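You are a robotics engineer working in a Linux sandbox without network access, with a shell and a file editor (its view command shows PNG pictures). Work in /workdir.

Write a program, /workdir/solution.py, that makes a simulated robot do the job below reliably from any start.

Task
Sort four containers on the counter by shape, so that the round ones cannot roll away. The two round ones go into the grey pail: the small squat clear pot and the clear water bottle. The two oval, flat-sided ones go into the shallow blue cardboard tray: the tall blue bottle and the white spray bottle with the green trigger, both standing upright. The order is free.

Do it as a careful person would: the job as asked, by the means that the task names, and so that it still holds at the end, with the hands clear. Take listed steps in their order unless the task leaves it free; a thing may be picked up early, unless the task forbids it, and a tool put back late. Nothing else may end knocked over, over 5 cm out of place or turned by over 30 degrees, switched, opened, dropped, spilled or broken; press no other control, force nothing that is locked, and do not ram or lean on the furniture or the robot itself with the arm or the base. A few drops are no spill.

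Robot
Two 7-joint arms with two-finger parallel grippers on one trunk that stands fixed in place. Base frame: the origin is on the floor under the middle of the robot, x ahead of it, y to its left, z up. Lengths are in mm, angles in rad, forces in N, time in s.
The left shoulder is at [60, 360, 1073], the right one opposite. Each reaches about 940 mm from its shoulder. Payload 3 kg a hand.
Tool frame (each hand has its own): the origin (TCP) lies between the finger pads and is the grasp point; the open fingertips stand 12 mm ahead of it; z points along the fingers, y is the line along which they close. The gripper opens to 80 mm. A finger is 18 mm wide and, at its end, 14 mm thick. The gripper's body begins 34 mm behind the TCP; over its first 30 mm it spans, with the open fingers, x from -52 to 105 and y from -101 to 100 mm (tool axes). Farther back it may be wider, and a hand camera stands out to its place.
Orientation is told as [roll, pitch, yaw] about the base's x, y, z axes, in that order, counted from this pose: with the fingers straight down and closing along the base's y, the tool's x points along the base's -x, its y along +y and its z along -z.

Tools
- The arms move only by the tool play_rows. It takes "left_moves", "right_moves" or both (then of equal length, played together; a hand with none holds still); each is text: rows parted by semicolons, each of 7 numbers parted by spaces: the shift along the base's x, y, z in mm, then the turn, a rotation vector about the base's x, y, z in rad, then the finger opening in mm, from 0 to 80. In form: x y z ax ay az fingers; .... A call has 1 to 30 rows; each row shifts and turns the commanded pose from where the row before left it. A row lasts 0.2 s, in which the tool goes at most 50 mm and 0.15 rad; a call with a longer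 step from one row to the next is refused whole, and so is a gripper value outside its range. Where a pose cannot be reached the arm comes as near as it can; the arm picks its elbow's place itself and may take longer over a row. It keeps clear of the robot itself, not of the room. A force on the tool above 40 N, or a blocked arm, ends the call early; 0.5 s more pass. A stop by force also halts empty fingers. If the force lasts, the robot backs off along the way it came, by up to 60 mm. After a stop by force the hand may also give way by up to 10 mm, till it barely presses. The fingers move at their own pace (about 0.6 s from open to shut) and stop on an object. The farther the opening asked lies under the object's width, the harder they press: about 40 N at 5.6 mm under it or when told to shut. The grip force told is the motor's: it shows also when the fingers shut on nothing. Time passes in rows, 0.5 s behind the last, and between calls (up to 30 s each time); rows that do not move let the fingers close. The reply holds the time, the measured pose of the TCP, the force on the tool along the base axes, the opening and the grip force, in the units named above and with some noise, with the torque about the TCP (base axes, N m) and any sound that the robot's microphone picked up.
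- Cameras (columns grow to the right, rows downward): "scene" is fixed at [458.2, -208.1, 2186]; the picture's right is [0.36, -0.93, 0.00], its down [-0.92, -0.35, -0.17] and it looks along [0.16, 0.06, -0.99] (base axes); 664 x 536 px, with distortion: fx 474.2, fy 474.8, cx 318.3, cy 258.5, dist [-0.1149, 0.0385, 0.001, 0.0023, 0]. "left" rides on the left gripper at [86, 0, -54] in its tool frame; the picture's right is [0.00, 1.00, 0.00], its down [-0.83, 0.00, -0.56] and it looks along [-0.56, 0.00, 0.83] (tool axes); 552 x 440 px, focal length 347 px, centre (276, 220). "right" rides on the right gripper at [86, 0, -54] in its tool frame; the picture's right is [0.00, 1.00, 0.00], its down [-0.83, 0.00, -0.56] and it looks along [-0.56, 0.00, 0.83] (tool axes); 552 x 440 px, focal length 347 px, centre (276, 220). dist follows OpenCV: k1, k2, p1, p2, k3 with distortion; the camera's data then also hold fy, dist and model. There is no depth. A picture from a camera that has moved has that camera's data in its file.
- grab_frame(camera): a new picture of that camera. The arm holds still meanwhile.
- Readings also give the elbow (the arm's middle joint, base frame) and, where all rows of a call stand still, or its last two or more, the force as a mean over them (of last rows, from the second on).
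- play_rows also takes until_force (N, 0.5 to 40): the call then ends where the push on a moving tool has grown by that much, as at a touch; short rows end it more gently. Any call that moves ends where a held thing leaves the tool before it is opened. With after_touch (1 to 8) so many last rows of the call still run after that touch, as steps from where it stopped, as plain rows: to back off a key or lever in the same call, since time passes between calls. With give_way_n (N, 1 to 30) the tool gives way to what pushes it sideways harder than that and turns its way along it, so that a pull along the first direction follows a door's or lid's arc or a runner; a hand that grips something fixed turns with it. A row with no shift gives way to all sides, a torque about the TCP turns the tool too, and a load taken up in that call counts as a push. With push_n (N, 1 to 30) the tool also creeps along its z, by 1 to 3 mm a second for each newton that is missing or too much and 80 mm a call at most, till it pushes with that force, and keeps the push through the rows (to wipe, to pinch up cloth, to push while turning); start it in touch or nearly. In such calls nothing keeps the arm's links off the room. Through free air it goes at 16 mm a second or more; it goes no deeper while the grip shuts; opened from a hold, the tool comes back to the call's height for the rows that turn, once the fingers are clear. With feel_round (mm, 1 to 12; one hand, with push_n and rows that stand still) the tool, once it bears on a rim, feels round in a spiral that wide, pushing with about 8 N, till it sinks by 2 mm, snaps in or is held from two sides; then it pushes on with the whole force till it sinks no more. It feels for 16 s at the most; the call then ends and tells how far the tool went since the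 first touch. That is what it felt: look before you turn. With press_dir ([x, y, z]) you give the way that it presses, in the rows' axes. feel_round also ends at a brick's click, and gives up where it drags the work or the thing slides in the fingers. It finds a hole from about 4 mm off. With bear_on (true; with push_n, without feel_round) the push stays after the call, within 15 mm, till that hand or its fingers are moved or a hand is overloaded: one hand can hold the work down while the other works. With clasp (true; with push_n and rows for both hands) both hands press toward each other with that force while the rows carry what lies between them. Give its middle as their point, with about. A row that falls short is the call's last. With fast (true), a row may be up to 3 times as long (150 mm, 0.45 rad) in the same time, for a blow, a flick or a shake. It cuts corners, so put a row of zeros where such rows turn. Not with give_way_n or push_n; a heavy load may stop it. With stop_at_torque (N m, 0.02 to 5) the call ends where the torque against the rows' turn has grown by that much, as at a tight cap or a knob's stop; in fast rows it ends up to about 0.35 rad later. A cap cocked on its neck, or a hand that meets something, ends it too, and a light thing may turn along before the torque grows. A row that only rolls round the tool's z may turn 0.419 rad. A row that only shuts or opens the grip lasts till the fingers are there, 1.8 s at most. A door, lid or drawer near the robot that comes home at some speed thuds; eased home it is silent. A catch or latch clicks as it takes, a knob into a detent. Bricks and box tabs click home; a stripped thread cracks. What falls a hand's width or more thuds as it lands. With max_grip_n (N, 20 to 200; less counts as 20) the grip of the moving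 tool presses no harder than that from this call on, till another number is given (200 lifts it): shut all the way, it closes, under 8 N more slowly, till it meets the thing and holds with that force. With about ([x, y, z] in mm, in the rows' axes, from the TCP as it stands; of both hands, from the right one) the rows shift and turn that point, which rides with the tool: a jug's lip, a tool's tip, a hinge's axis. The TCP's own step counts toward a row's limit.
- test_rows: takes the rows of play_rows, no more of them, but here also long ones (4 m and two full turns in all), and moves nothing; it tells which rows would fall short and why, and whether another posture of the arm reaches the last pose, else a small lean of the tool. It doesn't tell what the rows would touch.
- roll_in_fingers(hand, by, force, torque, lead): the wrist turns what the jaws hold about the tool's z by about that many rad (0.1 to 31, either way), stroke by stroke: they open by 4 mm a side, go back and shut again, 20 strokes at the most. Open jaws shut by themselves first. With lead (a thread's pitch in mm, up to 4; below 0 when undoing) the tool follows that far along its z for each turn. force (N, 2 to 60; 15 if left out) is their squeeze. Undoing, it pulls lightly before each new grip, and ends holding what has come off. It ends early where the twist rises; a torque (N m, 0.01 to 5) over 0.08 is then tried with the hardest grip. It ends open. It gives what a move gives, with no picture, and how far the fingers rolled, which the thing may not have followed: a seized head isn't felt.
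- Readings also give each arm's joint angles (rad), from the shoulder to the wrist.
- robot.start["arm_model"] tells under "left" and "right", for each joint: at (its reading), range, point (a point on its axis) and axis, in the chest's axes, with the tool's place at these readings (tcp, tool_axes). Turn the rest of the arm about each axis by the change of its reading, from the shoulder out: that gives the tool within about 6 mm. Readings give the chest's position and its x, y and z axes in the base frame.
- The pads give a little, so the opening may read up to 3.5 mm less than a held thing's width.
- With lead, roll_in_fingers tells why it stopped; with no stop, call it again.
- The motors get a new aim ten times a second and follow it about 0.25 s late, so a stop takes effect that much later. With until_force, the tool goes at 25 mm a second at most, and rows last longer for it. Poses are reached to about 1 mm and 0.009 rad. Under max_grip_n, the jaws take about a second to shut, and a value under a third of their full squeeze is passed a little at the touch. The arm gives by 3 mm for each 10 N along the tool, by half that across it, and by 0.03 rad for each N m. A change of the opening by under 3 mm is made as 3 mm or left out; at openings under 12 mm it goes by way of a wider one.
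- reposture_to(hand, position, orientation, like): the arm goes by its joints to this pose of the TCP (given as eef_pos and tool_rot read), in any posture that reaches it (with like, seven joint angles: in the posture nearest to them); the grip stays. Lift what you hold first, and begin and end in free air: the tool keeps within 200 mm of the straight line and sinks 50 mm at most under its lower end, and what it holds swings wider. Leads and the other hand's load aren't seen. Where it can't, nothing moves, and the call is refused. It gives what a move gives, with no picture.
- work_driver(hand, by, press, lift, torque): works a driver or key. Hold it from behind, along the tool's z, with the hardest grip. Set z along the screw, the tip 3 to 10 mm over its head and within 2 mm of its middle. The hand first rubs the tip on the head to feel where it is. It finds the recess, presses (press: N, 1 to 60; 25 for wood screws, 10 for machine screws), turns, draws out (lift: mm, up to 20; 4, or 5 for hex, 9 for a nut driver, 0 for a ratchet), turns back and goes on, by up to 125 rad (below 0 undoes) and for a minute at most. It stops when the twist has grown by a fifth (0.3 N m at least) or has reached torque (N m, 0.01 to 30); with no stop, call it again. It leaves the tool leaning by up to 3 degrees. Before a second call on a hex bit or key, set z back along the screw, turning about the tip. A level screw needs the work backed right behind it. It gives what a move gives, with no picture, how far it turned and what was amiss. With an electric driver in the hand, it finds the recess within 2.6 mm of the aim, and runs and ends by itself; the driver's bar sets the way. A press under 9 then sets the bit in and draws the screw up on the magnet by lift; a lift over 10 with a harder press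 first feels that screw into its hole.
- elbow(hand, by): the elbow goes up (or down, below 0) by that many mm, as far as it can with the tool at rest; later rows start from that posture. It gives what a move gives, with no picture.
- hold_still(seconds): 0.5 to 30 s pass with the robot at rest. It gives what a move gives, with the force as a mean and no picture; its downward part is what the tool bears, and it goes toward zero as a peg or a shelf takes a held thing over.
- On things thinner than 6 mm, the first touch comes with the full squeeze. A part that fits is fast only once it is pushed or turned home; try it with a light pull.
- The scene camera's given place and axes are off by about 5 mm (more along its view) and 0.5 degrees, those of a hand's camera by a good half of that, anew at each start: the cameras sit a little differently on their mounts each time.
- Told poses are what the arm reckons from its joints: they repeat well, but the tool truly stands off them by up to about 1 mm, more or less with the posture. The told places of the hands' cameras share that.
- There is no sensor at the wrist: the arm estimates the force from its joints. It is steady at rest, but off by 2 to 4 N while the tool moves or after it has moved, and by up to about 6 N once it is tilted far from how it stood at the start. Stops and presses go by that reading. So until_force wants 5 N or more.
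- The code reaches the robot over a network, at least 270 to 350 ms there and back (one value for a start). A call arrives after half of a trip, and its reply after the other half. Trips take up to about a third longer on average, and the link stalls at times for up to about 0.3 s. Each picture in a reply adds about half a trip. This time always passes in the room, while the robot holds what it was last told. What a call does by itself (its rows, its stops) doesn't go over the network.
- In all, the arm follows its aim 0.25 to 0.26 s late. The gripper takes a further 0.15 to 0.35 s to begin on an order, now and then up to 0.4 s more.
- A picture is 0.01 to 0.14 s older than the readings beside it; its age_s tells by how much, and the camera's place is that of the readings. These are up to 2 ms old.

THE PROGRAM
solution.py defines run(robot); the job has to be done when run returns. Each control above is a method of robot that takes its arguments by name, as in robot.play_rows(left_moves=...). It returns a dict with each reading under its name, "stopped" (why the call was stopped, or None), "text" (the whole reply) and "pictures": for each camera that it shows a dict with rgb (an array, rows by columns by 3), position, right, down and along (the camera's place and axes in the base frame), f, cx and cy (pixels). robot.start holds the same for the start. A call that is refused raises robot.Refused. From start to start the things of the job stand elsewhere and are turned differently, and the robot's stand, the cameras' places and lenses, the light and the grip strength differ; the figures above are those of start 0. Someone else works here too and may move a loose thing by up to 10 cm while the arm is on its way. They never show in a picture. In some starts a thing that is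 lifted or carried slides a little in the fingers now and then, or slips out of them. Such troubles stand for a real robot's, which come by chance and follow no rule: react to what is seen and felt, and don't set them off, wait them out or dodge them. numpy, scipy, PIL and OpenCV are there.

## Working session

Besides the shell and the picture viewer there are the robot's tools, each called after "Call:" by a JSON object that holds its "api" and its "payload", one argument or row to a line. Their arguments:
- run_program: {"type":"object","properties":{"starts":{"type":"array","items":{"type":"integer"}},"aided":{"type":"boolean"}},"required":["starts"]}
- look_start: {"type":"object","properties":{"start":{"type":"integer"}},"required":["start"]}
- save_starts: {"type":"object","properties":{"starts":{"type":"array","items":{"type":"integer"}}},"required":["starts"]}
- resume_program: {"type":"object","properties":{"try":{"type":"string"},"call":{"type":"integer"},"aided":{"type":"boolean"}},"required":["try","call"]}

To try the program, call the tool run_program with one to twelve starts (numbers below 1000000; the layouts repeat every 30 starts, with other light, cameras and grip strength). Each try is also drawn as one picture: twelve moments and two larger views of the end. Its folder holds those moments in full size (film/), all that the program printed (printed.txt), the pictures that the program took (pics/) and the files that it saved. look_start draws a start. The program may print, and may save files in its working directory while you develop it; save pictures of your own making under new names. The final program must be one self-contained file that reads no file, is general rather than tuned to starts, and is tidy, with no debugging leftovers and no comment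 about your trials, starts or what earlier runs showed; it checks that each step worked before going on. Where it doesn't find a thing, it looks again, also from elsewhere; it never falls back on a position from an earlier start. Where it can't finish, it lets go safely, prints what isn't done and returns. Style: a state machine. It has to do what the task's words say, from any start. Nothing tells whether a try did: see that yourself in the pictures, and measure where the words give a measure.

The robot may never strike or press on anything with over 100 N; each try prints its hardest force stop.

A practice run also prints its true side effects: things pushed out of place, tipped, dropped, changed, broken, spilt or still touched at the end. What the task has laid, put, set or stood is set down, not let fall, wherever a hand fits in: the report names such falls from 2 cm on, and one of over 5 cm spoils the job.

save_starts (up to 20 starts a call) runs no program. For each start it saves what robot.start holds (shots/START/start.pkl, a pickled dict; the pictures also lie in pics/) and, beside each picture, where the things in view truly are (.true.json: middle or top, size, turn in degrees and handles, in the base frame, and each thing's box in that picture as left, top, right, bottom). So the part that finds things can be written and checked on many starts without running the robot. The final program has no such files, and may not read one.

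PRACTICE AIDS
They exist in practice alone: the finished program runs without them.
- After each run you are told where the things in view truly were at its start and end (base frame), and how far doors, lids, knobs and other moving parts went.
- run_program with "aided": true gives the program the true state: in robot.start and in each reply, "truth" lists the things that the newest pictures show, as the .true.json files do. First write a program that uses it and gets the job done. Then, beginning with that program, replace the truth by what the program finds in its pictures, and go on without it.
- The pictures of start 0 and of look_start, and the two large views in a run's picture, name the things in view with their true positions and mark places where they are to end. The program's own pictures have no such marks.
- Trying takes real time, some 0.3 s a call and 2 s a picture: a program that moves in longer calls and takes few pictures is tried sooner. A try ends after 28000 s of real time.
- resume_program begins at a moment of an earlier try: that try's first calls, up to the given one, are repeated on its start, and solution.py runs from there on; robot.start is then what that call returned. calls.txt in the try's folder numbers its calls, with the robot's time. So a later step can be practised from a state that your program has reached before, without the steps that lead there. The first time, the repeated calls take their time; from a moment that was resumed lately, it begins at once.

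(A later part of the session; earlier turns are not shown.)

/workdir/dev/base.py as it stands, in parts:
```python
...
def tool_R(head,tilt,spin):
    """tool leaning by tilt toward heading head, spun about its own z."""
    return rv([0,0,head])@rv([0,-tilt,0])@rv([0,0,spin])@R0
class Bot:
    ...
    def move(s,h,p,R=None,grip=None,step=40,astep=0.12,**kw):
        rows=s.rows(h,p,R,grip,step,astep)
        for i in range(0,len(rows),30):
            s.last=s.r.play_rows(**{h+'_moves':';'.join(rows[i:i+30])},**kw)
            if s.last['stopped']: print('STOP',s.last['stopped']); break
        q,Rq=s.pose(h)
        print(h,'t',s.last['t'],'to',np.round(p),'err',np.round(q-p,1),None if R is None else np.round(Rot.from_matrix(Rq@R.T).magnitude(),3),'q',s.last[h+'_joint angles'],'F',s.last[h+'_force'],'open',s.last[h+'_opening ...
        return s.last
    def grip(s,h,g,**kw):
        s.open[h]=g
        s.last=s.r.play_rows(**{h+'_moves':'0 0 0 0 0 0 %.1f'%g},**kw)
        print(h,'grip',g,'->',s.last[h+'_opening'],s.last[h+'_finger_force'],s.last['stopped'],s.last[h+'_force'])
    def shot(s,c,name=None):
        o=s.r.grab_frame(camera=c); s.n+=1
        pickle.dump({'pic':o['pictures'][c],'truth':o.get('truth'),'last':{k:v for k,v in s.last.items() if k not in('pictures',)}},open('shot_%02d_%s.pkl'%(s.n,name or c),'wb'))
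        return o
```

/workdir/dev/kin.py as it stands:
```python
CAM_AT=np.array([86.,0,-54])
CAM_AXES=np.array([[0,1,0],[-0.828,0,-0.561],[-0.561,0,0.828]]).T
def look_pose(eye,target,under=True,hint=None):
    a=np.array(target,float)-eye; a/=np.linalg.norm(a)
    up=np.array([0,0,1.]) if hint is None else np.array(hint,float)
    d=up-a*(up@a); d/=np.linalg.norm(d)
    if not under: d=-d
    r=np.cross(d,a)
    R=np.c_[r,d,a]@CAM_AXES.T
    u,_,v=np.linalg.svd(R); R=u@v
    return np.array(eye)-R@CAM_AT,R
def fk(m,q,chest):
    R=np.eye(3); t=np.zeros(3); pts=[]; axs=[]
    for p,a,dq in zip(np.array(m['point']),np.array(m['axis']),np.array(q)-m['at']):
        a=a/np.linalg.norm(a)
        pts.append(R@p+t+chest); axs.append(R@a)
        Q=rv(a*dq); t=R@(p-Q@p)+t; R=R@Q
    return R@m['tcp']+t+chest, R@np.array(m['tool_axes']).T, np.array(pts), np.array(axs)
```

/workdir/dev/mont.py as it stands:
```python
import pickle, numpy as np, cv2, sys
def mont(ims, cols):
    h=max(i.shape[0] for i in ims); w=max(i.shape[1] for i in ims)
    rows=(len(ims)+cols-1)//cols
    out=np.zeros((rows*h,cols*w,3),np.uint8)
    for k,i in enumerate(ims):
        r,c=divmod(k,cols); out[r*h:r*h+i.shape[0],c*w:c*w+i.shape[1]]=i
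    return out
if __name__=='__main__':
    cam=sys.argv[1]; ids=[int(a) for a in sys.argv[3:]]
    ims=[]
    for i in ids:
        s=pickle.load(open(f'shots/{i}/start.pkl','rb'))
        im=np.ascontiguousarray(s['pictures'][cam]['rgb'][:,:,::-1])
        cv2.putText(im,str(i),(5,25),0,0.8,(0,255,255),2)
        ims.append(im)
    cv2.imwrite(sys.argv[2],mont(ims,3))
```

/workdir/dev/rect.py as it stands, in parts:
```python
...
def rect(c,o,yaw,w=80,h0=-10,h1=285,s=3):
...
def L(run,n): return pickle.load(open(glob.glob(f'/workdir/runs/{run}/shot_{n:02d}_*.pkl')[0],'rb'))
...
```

View /workdir/view/m1.png

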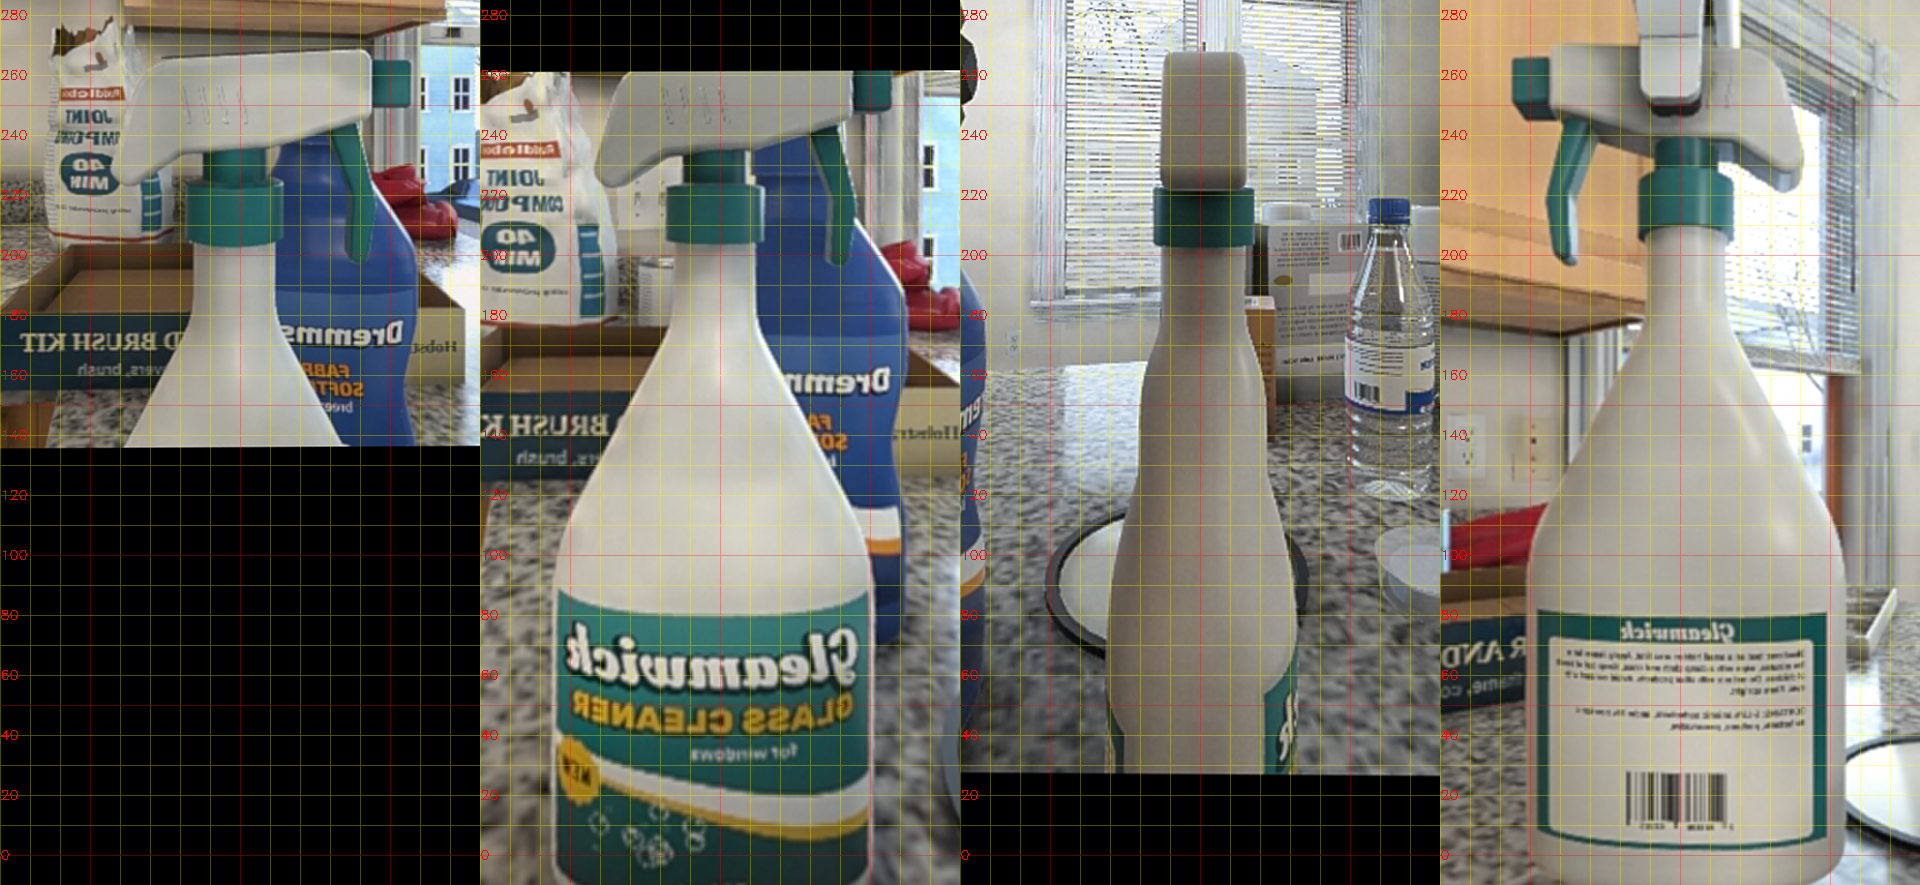

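View /workdir/view/m2.png

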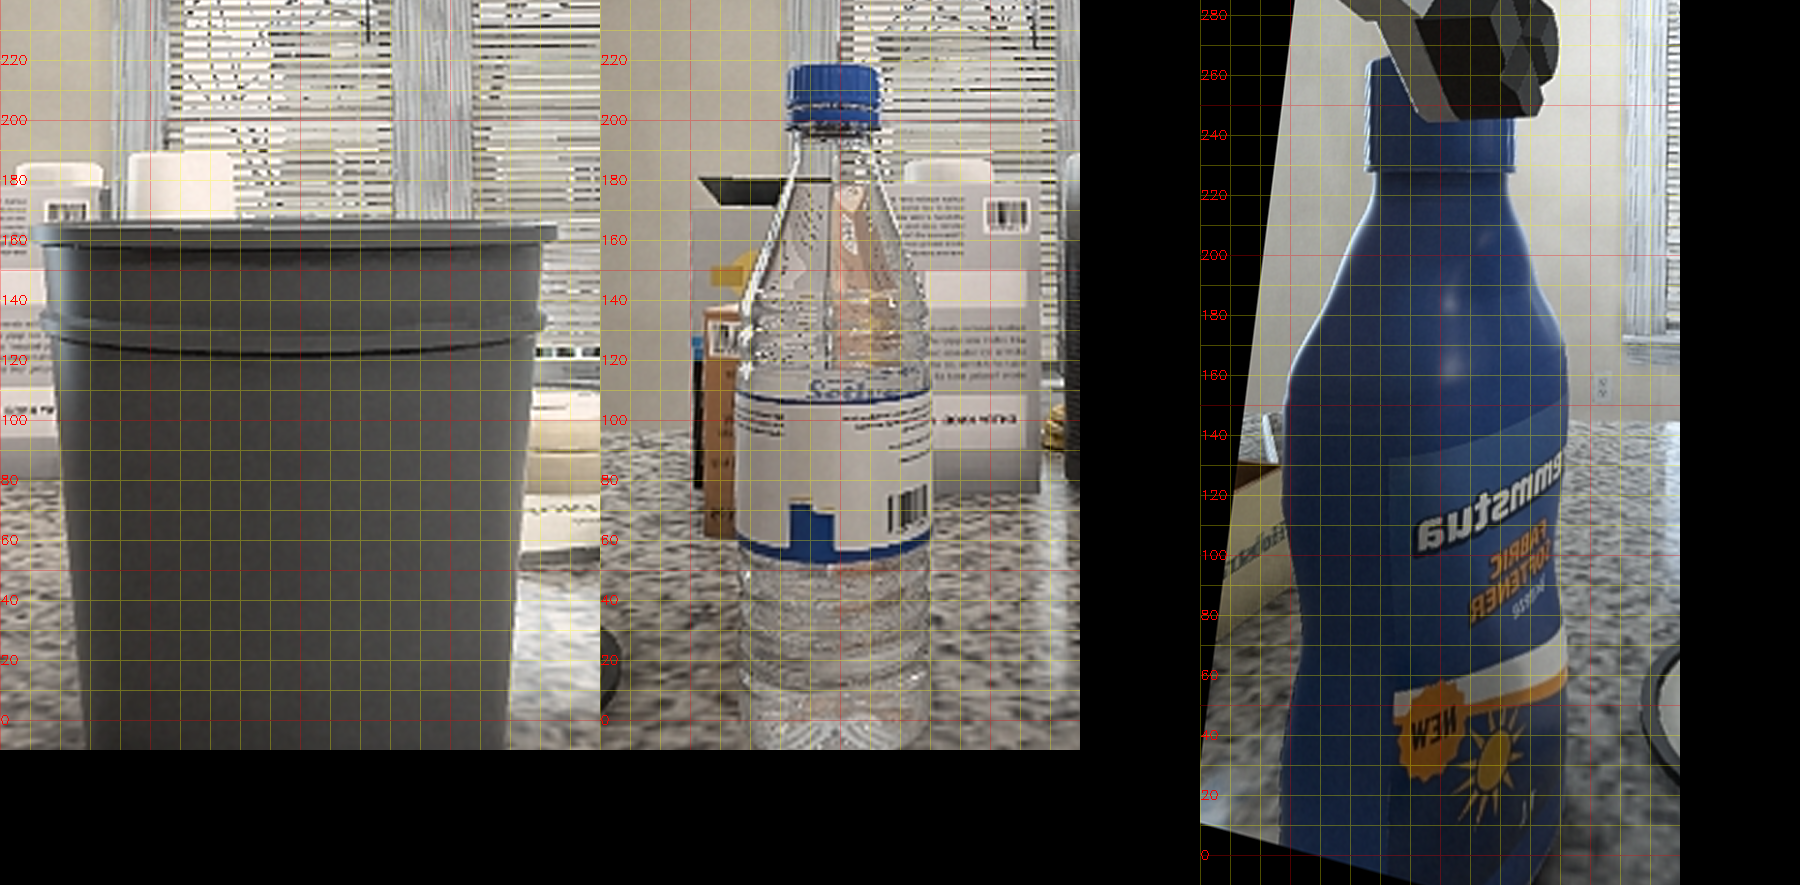

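```bash
cd /workdir && cat > dev/ex3.py <<'E'
def run(robot):
    b=Bot(robot)
    def view(h,eye,target,**k):
        p,R=look_pose(np.array(eye,float),target,**k); b.move(h,p,R); b.shot(h)
    def tr(o,n): print([(t['centre'],t['yaw'],t['tilt']) for t in o['truth'] if t['name']==n])
    b.move('left',[400,250,1330])
    b.move('right',[450,-250,1300],tool_R(0,0,0))
    view('left',[450,220,1370],[450,-250,1370])
    b.move('right',[450,-250,1300],tool_R(0,0,np.pi/2)); b.shot('left')
    b.move('right',[450,-250,1300],tool_R(0,0,np.pi)); b.shot('left')
    b.move('right',[450,-250,1300],tool_R(0,0,np.pi/2))
    b.move('right',[450,-250,1300],tool_R(0,0,0))
    view('left',[450,220,1300],[513,-249,1100])
    b.move('right',[513,-249,1260],tool_R(0,0,0)); b.shot('right')
    b.move('right',[513,-249,1157],tool_R(0,0,0),step=15); b.shot('right')
    b.grip('right',0,max_grip_n=200); b.shot('right')
    print(robot.hold_still(seconds=1)['right_mean force'])
    b.move('right',[513,-249,1200],step=15); b.shot('right')
    print(robot.hold_still(seconds=1)['right_mean force'])
    b.move('right',[450,-220,1250],tool_R(0,0,np.radians(78)))
    view('left',[430,170,1150],[450,-220,1130]); tr(b.shot('left'),'fabric softener')
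    b.move('right',[450,-220,1250],tool_R(0,0,np.radians(-12))); tr(b.shot('left'),'fabric softener')
    b.move('right',[450,-220,1250],tool_R(0,0,np.radians(-102))); tr(b.shot('left'),'fabric softener')
    b.move('right',[520,-150,1250],tool_R(0,0,0))
    b.move('right',[700,-200,1200],tool_R(0,0,0))
    b.move('right',[700,-200,1150],step=10,until_force=6)
    b.grip('right',80)
    b.move('right',[700,-200,1260])
    b.move('right',[500,-400,1300])
    view('right',[380,-520,1300],[655,-600,950])
    view('right',[380,-640,1100],[655,-600,950])
    b.move('right',[500,-400,1300],tool_R(0,0,0))
    for skew in (30,42):
        o=b.shot('scene'); o=b.shot('right'); t=[t for t in o['truth'] if t['name']=='spray bottle'][0]; print(t)
        yaw=np.radians(t['yaw']); c=np.array(t['centre'][:2])+3*np.array([np.cos(yaw),np.sin(yaw)])
        R=tool_R(yaw-np.radians(skew),0.6,0)
        b.move('right',[*c,1260],R); b.shot('right')
        b.move('right',[*c,1174],R,step=10,until_force=6); b.shot('right')
        b.grip('right',0,max_grip_n=60); tr(b.shot('right'),'spray bottle')
        b.move('right',[*c,1210],R,step=10); tr(b.shot('right'),'spray bottle')
        R=tool_R(yaw,0.6,0)
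        b.move('right',[*c,1210],R,step=10); tr(b.shot('right'),'spray bottle')
        b.move('right',[*c,1165],R,step=10,until_force=6)
        b.grip('right',80)
        b.move('right',[*c,1270],R); tr(b.shot('right'),'spray bottle')
E
cat dev/base.py dev/kin.py dev/ex3.py > solution.py
```

```text
(no output)
```

Call:
{"api": "run_program", "payload": {
  "starts": [17],
  "aided": true
}}

```text
start 17: the program ran to its end; ended at 122 s after 73 calls; force stops 0; side effects: none; picture: runs/004_start17/film.png
truly, at the start (base frame, mm): spray bottle middle [635.0, -354.0, 1050.0], turned 51.0 degrees; painting set box top [655.0, -600.0, 918.0], turned -169.0 degrees; fabric softener middle [513.0, -249.0, 1046.0], turned -78.0 degrees; touch-up pot middle [518.0, -79.0, 925.0], turned -112.0 degrees; water bottle middle [863.0, 28.0, 1021.0], turned -126.0 degrees; spray bottle trigger middle [613.0, -383.0, 1140.0], turned to -0.0 degrees (shut 0.0, open 20.0); lid middle [513.0, -249.0, 1163.0], turned -78.0 degrees; paint pail middle [635.0, 144.0, 998.0], turned -88.0 degrees; lid middle [863.0, 28.0, 1125.0], turned -126.0 degrees
truly, at the end (base frame, mm): spray bottle middle [636.0, -353.0, 1050.0], turned 51.0 degrees; fabric softener middle [699.0, -199.0, 1053.0], turned -77.0 degrees; touch-up pot middle [518.0, -79.0, 925.0], turned -112.0 degrees; water bottle middle [863.0, 28.0, 1021.0], turned -126.0 degrees; spray bottle trigger middle [613.0, -382.0, 1140.0], turned to -0.0 degrees (shut 0.0, open 20.0); lid middle [699.0, -199.0, 1170.0], turned -77.0 degrees; paint pail middle [635.0, 144.0, 998.0], turned -88.0 degrees; paint can lid middle [735.0, -172.0, 918.0], turned -90.0 degrees; cardboard insert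 middle [655.0, -600.0, 935.0], turned -169.0 degrees; painting set box middle [655.0, -600.0, 949.0], turned -169.0 degrees; lid middle [863.0, 28.0, 1125.0], turned -126.0 degrees
truly, parts that move: spray bottle trigger turns from 0 (shut) to 20 (open) degrees: -0 at the start, -0 to -0 on the way, -0 at the end; dishwasher rinse button slides from 0 (shut) to 3 (open) mm: -0 at the start, -0 to -0 on the way, -0 at the end; dishwasher start button slides from 0 (shut) to 3 (open) mm: -0 at the start, -0 to -0 on the way, -0 at the end; dishwasher cancel button slides from 0 (shut) to 3 (open) mm: -0 at the start, -0 to -0 on the way, -0 at the end
.9 None [-1.1, -2.0, 0.2]
[([635.0, -353.0, 1050.0], 20.0, 1)]
right t 88.5 to [ 637. -352. 1210.] err [ 0.  -0.1 -0.1] 0.004 q [-0.183, -0.241, 0.152, 2.169, 0.408, 0.684, -0.639] F [0.3, -1.9, -7.6] open 24.1 38.8 []
[([636.0, -351.0, 1087.0], 21.0, 0)]
right t 90.9 to [ 637. -352. 1210.] err [ 0.4  0.9 -0.1] 0.004 q [-0.113, -0.147, 0.003, 2.011, 0.592, 1.012, -1.25] F [-1.4, -0.9, -7.2] open 24.1 39.5 []
[([636.0, -352.0, 1087.0], 51.0, 0)]
STOP stopped in row 5 (right hand): the force on the tool changed by as much as was asked; the commanded pose now lies on the row's line, as far along as the tool got
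right t 94.3 to [ 637. -352. 1165.] err [ 0.  -0.7  8.3] 0.009 q [-0.106, -0.129, 0.002, 2.077, 0.623, 0.946, -1.309] F [-0.7, -1.6, -4.8] open 24.1 38.9 []
right grip 80 -> 79.9 0.0 None [0.1, -0.4, 0.3]
right t 98.2 to [ 637. -352. 1270.] err [-0.4 -1.1 -0.4] 0.005 q [-0.113, -0.152, -0.012, 1.874, 0.56, 1.141, -1.185] F [1.6, -0.5, -1.7] open 79.9 0.0 []
[([636.0, -354.0, 1050.0], 51.0, 0)]
{'name': 'spray bottle', 'centre': [636.0, -354.0, 1050.0], 'size': [111.0, 58.0, 270.0], 'yaw': 51.0, 'tilt': 0, 'foot_top_z': [915.0, 1185.0]}
right t 102.4 to [ 638. -352. 1260.] err [-0.2  1.   0. ] 0.004 q [-0.218, -0.271, 0.195, 2.089, 0.222, 0.735, -0.286] F [0.9, -1.8, 0.5] open 79.9 0.1 []
right t 107.3 to [ 638. -352. 1174.] err [-0.3  0.4 -0.6] 0.004 q [-0.192, -0.227, 0.194, 2.269, 0.262, 0.513, -0.335] F [-0.9, -2.7, 0.1] open 79.9 0.0 []
right grip 0 -> 24.1 39.3 None [0.5, -2.3, 3.1]
[([635.0, -354.0, 1050.0], 9.0, 1)]
right t 112.1 to [ 638. -352. 1210.] err [ 0.4  0.5 -1.1] 0.002 q [-0.199, -0.25, 0.19, 2.199, 0.241, 0.606, -0.312] F [2.5, -1.5, -9.5] open 24.1 38.4 []
[([636.0, -352.0, 1084.0], 9.0, 0)]
right t 114.8 to [ 638. -352. 1210.] err [-0.7 -0.3  0.9] 0.004 q [-0.056, -0.145, -0.052, 2.007, 0.586, 1.012, -1.25] F [2.0, 0.2, -7.8] open 24.1 38.5 []
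[([635.0, -354.0, 1086.0], 51.0, 0)]
STOP stopped in row 5 (right hand): the force on the tool changed by as much as was asked; the commanded pose now lies on the row's line, as far along as the tool got
right t 118.1 to [ 638. -352. 1165.] err [0.  0.5 9.4] 0.002 q [-0.049, -0.131, -0.051, 2.079, 0.618, 0.934, -1.302] F [1.6, -1.2, -5.7] open 24.1 38.3 []
right grip 80 -> 79.9 0.1 None [0.3, 0.5, -1.1]
right t 121.3 to [ 638. -352. 1270.] err [-0.4 -0.2  0.3] 0.004 q [-0.058, -0.15, -0.059, 1.869, 0.541, 1.136, -1.171] F [0.2, -1.1, -0.8] open 79.9 0.0 []
[([636.0, -353.0, 1050.0], 51.0, 0)]
```

```bash
cd /workdir && cut -c1-200 runs/004_start17/printed.txt | sed -n 9,30p; python3 - <<'E'
import sys; sys.path.insert(0,'/workdir/dev')
from rect import *
r='004_start17'
import glob
seen={}
for f in sorted(glob.glob(f'/workdir/runs/{r}/shot*.pkl'))+sorted(glob.glob(f'/workdir/runs/002_start0/shot*.pkl')):
    d=pickle.load(open(f,'rb'))
    for t in d['truth']: seen[t['name']]=t
for k,v in seen.items(): print(v)
def big(c,o,yaw):
    return rect(c,o,yaw,w=130,h0=-30,h1=280,s=2)
ims=[big(L(r,i)['pic'],[450,-250,1300],0) for i in (1,2,3)]
cv2.imwrite('/workdir/view/m1.png',mont(ims,3))
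ims=[rect(L(r,i)['pic'],[450,-220,1008],0.05) for i in (10,11,12)]
ims+=[np.ascontiguousarray(np.vstack([L(r,i)['pic']['rgb'][:,:,::-1] for i in (13,14)]))]
cv2.imwrite('/workdir/view/m2.png',mont(ims,4))
E
```

```text
right t 27.7 to [ 513 -249 1260] err [-0.3  0.9  0. ] 0.006 q [-0.058, -0.288, 0.25, 1.887, 0.075, 1.539, 0.18] F [-0.6, 0.3, 1.5] open 79.9 0.0 []
right t 30.7 to [ 513 -249 1157] err [-0.3 -0.3  0.3] 0.005 q [-0.047, -0.305, 0.253, 2.166, 0.082, 1.276, 0.175] F [0.6, 1.8, 1.8] open 79.9 0.0 []
right grip 0 -> 48.5 38.1 None [1.0, 2.2, -0.3]
[0.72, 2.58, -0.32]
right t 37.6 to [ 513 -249 1200] err [ 0.2 -1.  -0.7] None q [-0.047, -0.309, 0.248, 2.061, 0.073, 1.382, 0.178] F [0.7, -0.4, -10.6] open 48.5 39.3 []
[0.53, -0.81, -10.48]
right t 43.4 to [ 450 -220 1250] err [-0.1  0.2  0.1] 0.003 q [0.206, -0.449, 0.108, 2.065, 0.047, 1.524, -1.056] F [-1.8, 0.8, -11.6] open 48.5 38.8 []
left t 45.0 to [ 435.   75. 1186.] err [-0.3 -0.4 -0.4] 0.009 q [1.194, -0.658, -0.628, 2.532, 0.595, 0.651, -1.34] F [1.3, -2.5, -3.5] open 79.9 0.1 []
[([450.0, -220.0, 1138.0], 1.0, 0)]
right t 49.9 to [ 450 -220 1250] err [ 0.   0.3 -0.3] 0.002 q [-0.101, -0.476, 0.34, 2.061, 0.154, 1.538, 0.407] F [0.0, -0.8, -9.9] open 48.5 39.3 []
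[([450.0, -220.0, 1138.0], -89.0, 0)]
right t 54.2 to [ 450 -220 1250] err [-0.2  0.  -0.4] 0.006 q [-0.436, -0.557, 0.574, 2.053, 0.286, 1.574, 1.845] F [0.2, -0.4, -11.5] open 48.5 38.4 []
[([449.0, -220.0, 1138.0], -179.0, 0)]
right t 58.6 to [ 520 -150 1250] err [ 0.4  0.2 -0.5] 0.009 q [-0.14, -0.188, 0.508, 1.794, 0.093, 1.517, 0.363] F [-0.1, 1.5, -10.8] open 48.5 38.7 []
right t 60.4 to [ 700 -200 1200] err [ 0.3  0.8 -0.3] 0.007 q [-0.108, 0.377, 0.466, 1.269, -0.166, 1.532, 0.33] F [-1.3, -1.1, -8.5] open 48.5 38.9 []
STOP stopped in row 5 (right hand): the force on the tool changed by as much as was asked; the commanded pose now lies on the row's line, as far along as the tool got
right t 63.3 to [ 700 -200 1150] err [-0.4  0.4 14.9] None q [-0.12, 0.356, 0.459, 1.388, -0.155, 1.435, 0.33] F [-1.1, 0.9, -8.6] open 48.5 38.7 []
right grip 80 -> 79.5 0.1 None [-1.0, 0.2, 0.1]
right t 66.2 to [ 700 -200 1260] err [ 0.3 -0.2  0. ] None q [-0.045, 0.45, 0.447, 0.997, -0.19, 1.731, 0.326] F [0.5, -1.0, 0.1] open 79.5 0.0 []
right t 68.7 to [ 500 -400 1300] err [-0.1 -0.1 -0.3] None q [-0.353, -0.339, 0.202, 1.833, 0.072, 1.641, -0.161] F [0.7, -0.2, -0.9] open 79.5 0.1 []
right t 70.3 to [ 467. -545. 1254.] err [ 0.6 -0.   0.6] 0.007 q [-0.511, -0.398, 0.063, 2.033, 0.037, 1.421, -0.168] F [0.8, -1.3, 1.6] open 79.5 0.1 []
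right t 72.9 to [ 480. -625. 1092.] err [-0.1  0.2 -0.1] 0.004 q [-0.335, -0.33, -0.284, 2.475, 0.393, 0.663, -1.04] F [-1.0, 0.2, 0.3] open 79.5 0.2 []
{'name': 'spray bottle', 'centre': [948.0, -264.0, 1050.0], 'size': [111.0, 58.0, 270.0], 'yaw': 59.0, 'tilt': 0, 'foot_top_z': [915.0, 1185.0]}
{'name': 'painting set box', 'top': [705.0, -600.0, 918.0], 'size': [400.0, 215.0], 'yaw': -169.0}
{'name': 'fabric softener', 'centre': [777.0, -322.0, 1046.0], 'size': [112.0, 66.0, 263.0], 'yaw': -163.0, 'tilt': 0, 'foot_top_z': [915.0, 1178.0]}
{'name': 'touch-up pot', 'centre': [714.0, 210.0, 929.0], 'size': [66.0, 66.0, 20.0], 'yaw': -171.0, 'tilt': 0, 'foot_top_z': [919.0, 939.0]}
{'name': 'water bottle', 'centre': [771.0, -20.0, 1021.0], 'size': [64.0, 64.0, 213.0], 'yaw': 99.0, 'tilt': 0, 'foot_top_z': [915.0, 1128.0]}
{'name': 'lid', 'centre': [777.0, -322.0, 1163.0], 'size': [50.0, 50.0, 36.0], 'yaw': -163.0, 'tilt': 0, 'foot_top_z': [1145.0, 1181.0]}
{'name': 'spray bottle trigger', 'centre': [929.0, -295.0, 1140.0], 'handles': [[925.0, -301.0, 1135.0]], 'moves': 'turns', 'axis': [0.86, -0.52, 0.0], 'pivot': [931.0, -292.0, 1163.0], 'now': -0.0, 'shut_open': [0.0, 20.0]}
{'name': 'paint pail', 'centre': [715.0, 210.0, 998.0], 'size': [164.0, 160.0, 165.0], 'yaw': -12.0, 'tilt': 0, 'foot_top_z': [915.0, 1080.0]}
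{'name': 'paint can lid', 'centre': [785.0, -172.0, 918.0], 'size': [150.0, 150.0, 7.0], 'yaw': -90.0, 'tilt': 0, 'foot_top_z': [915.0, 922.0]}
{'name': 'dishwasher rinse button', 'centre': [538.0, -375.0, 755.0], 'handles': [[536.0, -375.0, 755.0]], 'moves': 'slides', 'axis': [1.0, 0.0, 0.0], 'now': -0.0, 'shut_open': [0.0, 3.0]}
{'name': 'cardboard insert', 'centre': [655.0, -600.0, 935.0], 'size': [390.0, 210.0, 34.0], 'yaw': -169.0, 'tilt': 0, 'foot_top_z': [918.0, 952.0]}
{'name': 'dishwasher start button', 'centre': [538.0, -435.0, 755.0], 'handles': [[536.0, -435.0, 755.0]], 'moves': 'slides', 'axis': [1.0, 0.0, 0.0], 'now': -0.0, 'shut_open': [0.0, 3.0]}
{'name': 'crumpled shrink wrap', 'centre': [510.0, -816.0, 929.0], 'corners': [[581.0, -867.0, 921.0], [562.0, -751.0, 915.0], [424.0, -755.0, 921.0], [452.0, -890.0, 923.0]], 'top_z': 950.0, 'own_corners': [[424.0, -755.0, 921.0], [452.0, -890.0, 923.0], [578.0, -870.0, 917.0], [562.0, -751.0, 915.0]], 'lies_open': 0.47}
{'name': 'plaster flake', 'centre': [387.0, -802.0, 916.0], 'size': [75.0, 22.0, 3.0], 'yaw': -40.0, 'tilt': 0, 'foot_top_z': [915.0, 918.0]}
{'name': 'joint compound sack', 'centre': [509.0, -979.0, 1043.0], 'corners': [[617.0, -981.0, 991.0], [567.0, -891.0, 1021.0], [410.0, -977.0, 1052.0], [453.0, -1063.0, 1051.0]], 'top_z': 1219.0}
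{'name': 'paint can', 'centre': [700.0, -915.0, 974.0], 'size': [110.0, 107.0, 118.0], 'yaw': -140.0, 'tilt': 0, 'foot_top_z': [915.0, 1033.0]}
{'name': 'pail grey', 'top': [715.0, 210.0, 919.0], 'size': [100.0, 100.0], 'yaw': -12.0}
{'name': 'mini roller cover', 'centre': [918.0, 155.0, 933.0], 'size': [115.0, 36.0, 36.0], 'yaw': -64.0, 'tilt': 0, 'foot_top_z': [915.0, 951.0]}
{'name': 'spray paint can', 'centre': [1080.0, 136.0, 1016.0], 'size': [65.0, 65.0, 203.0], 'yaw': 130.0, 'tilt': 0, 'foot_top_z': [915.0, 1118.0]}
{'name': 'small terry rag', 'centre': [840.0, 451.0, 929.0], 'corners': [[904.0, 369.0, 937.0], [869.0, 548.0, 921.0], [803.0, 537.0, 922.0], [811.0, 346.0, 931.0]], 'top_z': 957.0, 'own_corners': [[869.0, 548.0, 921.0], [836.0, 540.0, 933.0], [816.0, 365.0, 925.0], [869.0, 351.0, 918.0]], 'lies_open': 0.33}
{'name': 'roller cover', 'centre': [1035.0, 228.0, 945.0], 'size': [230.0, 60.0, 60.0], 'yaw': 2.0, 'tilt': 0, 'foot_top_z': [915.0, 975.0]}
{'name': 'terry rag', 'centre': [690.0, 514.0, 927.0], 'corners': [[796.0, 461.0, 947.0], [776.0, 589.0, 925.0], [590.0, 557.0, 927.0], [603.0, 432.0, 924.0]], 'top_z': 972.0, 'own_corners': [[606.0, 551.0, 922.0], [576.0, 508.0, 925.0], [746.0, 510.0, 933.0], [794.0, 563.0, 919.0]], 'lies_open': 0.35}
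{'name': 'peninsula top drawer', 'centre': [755.0, 326.0, 774.0], 'handles': [[562.0, 326.0, 849.0]], 'moves': 'slides', 'axis': [-1.0, 0.0, 0.0], 'now': 0.0, 'shut_open': [0.0, 400.0]}
{'name': 'smoke alarm pack', 'centre': [1022.0, 365.0, 940.0], 'size': [160.0, 270.0, 50.0], 'yaw': -101.0, 'tilt': 0, 'foot_top_z': [915.0, 965.0]}
{'name': 'door stop box', 'centre': [988.0, -68.0, 974.0], 'size': [62.0, 50.0, 118.0], 'yaw': -162.0, 'tilt': 0, 'foot_top_z': [915.0, 1033.0]}
```

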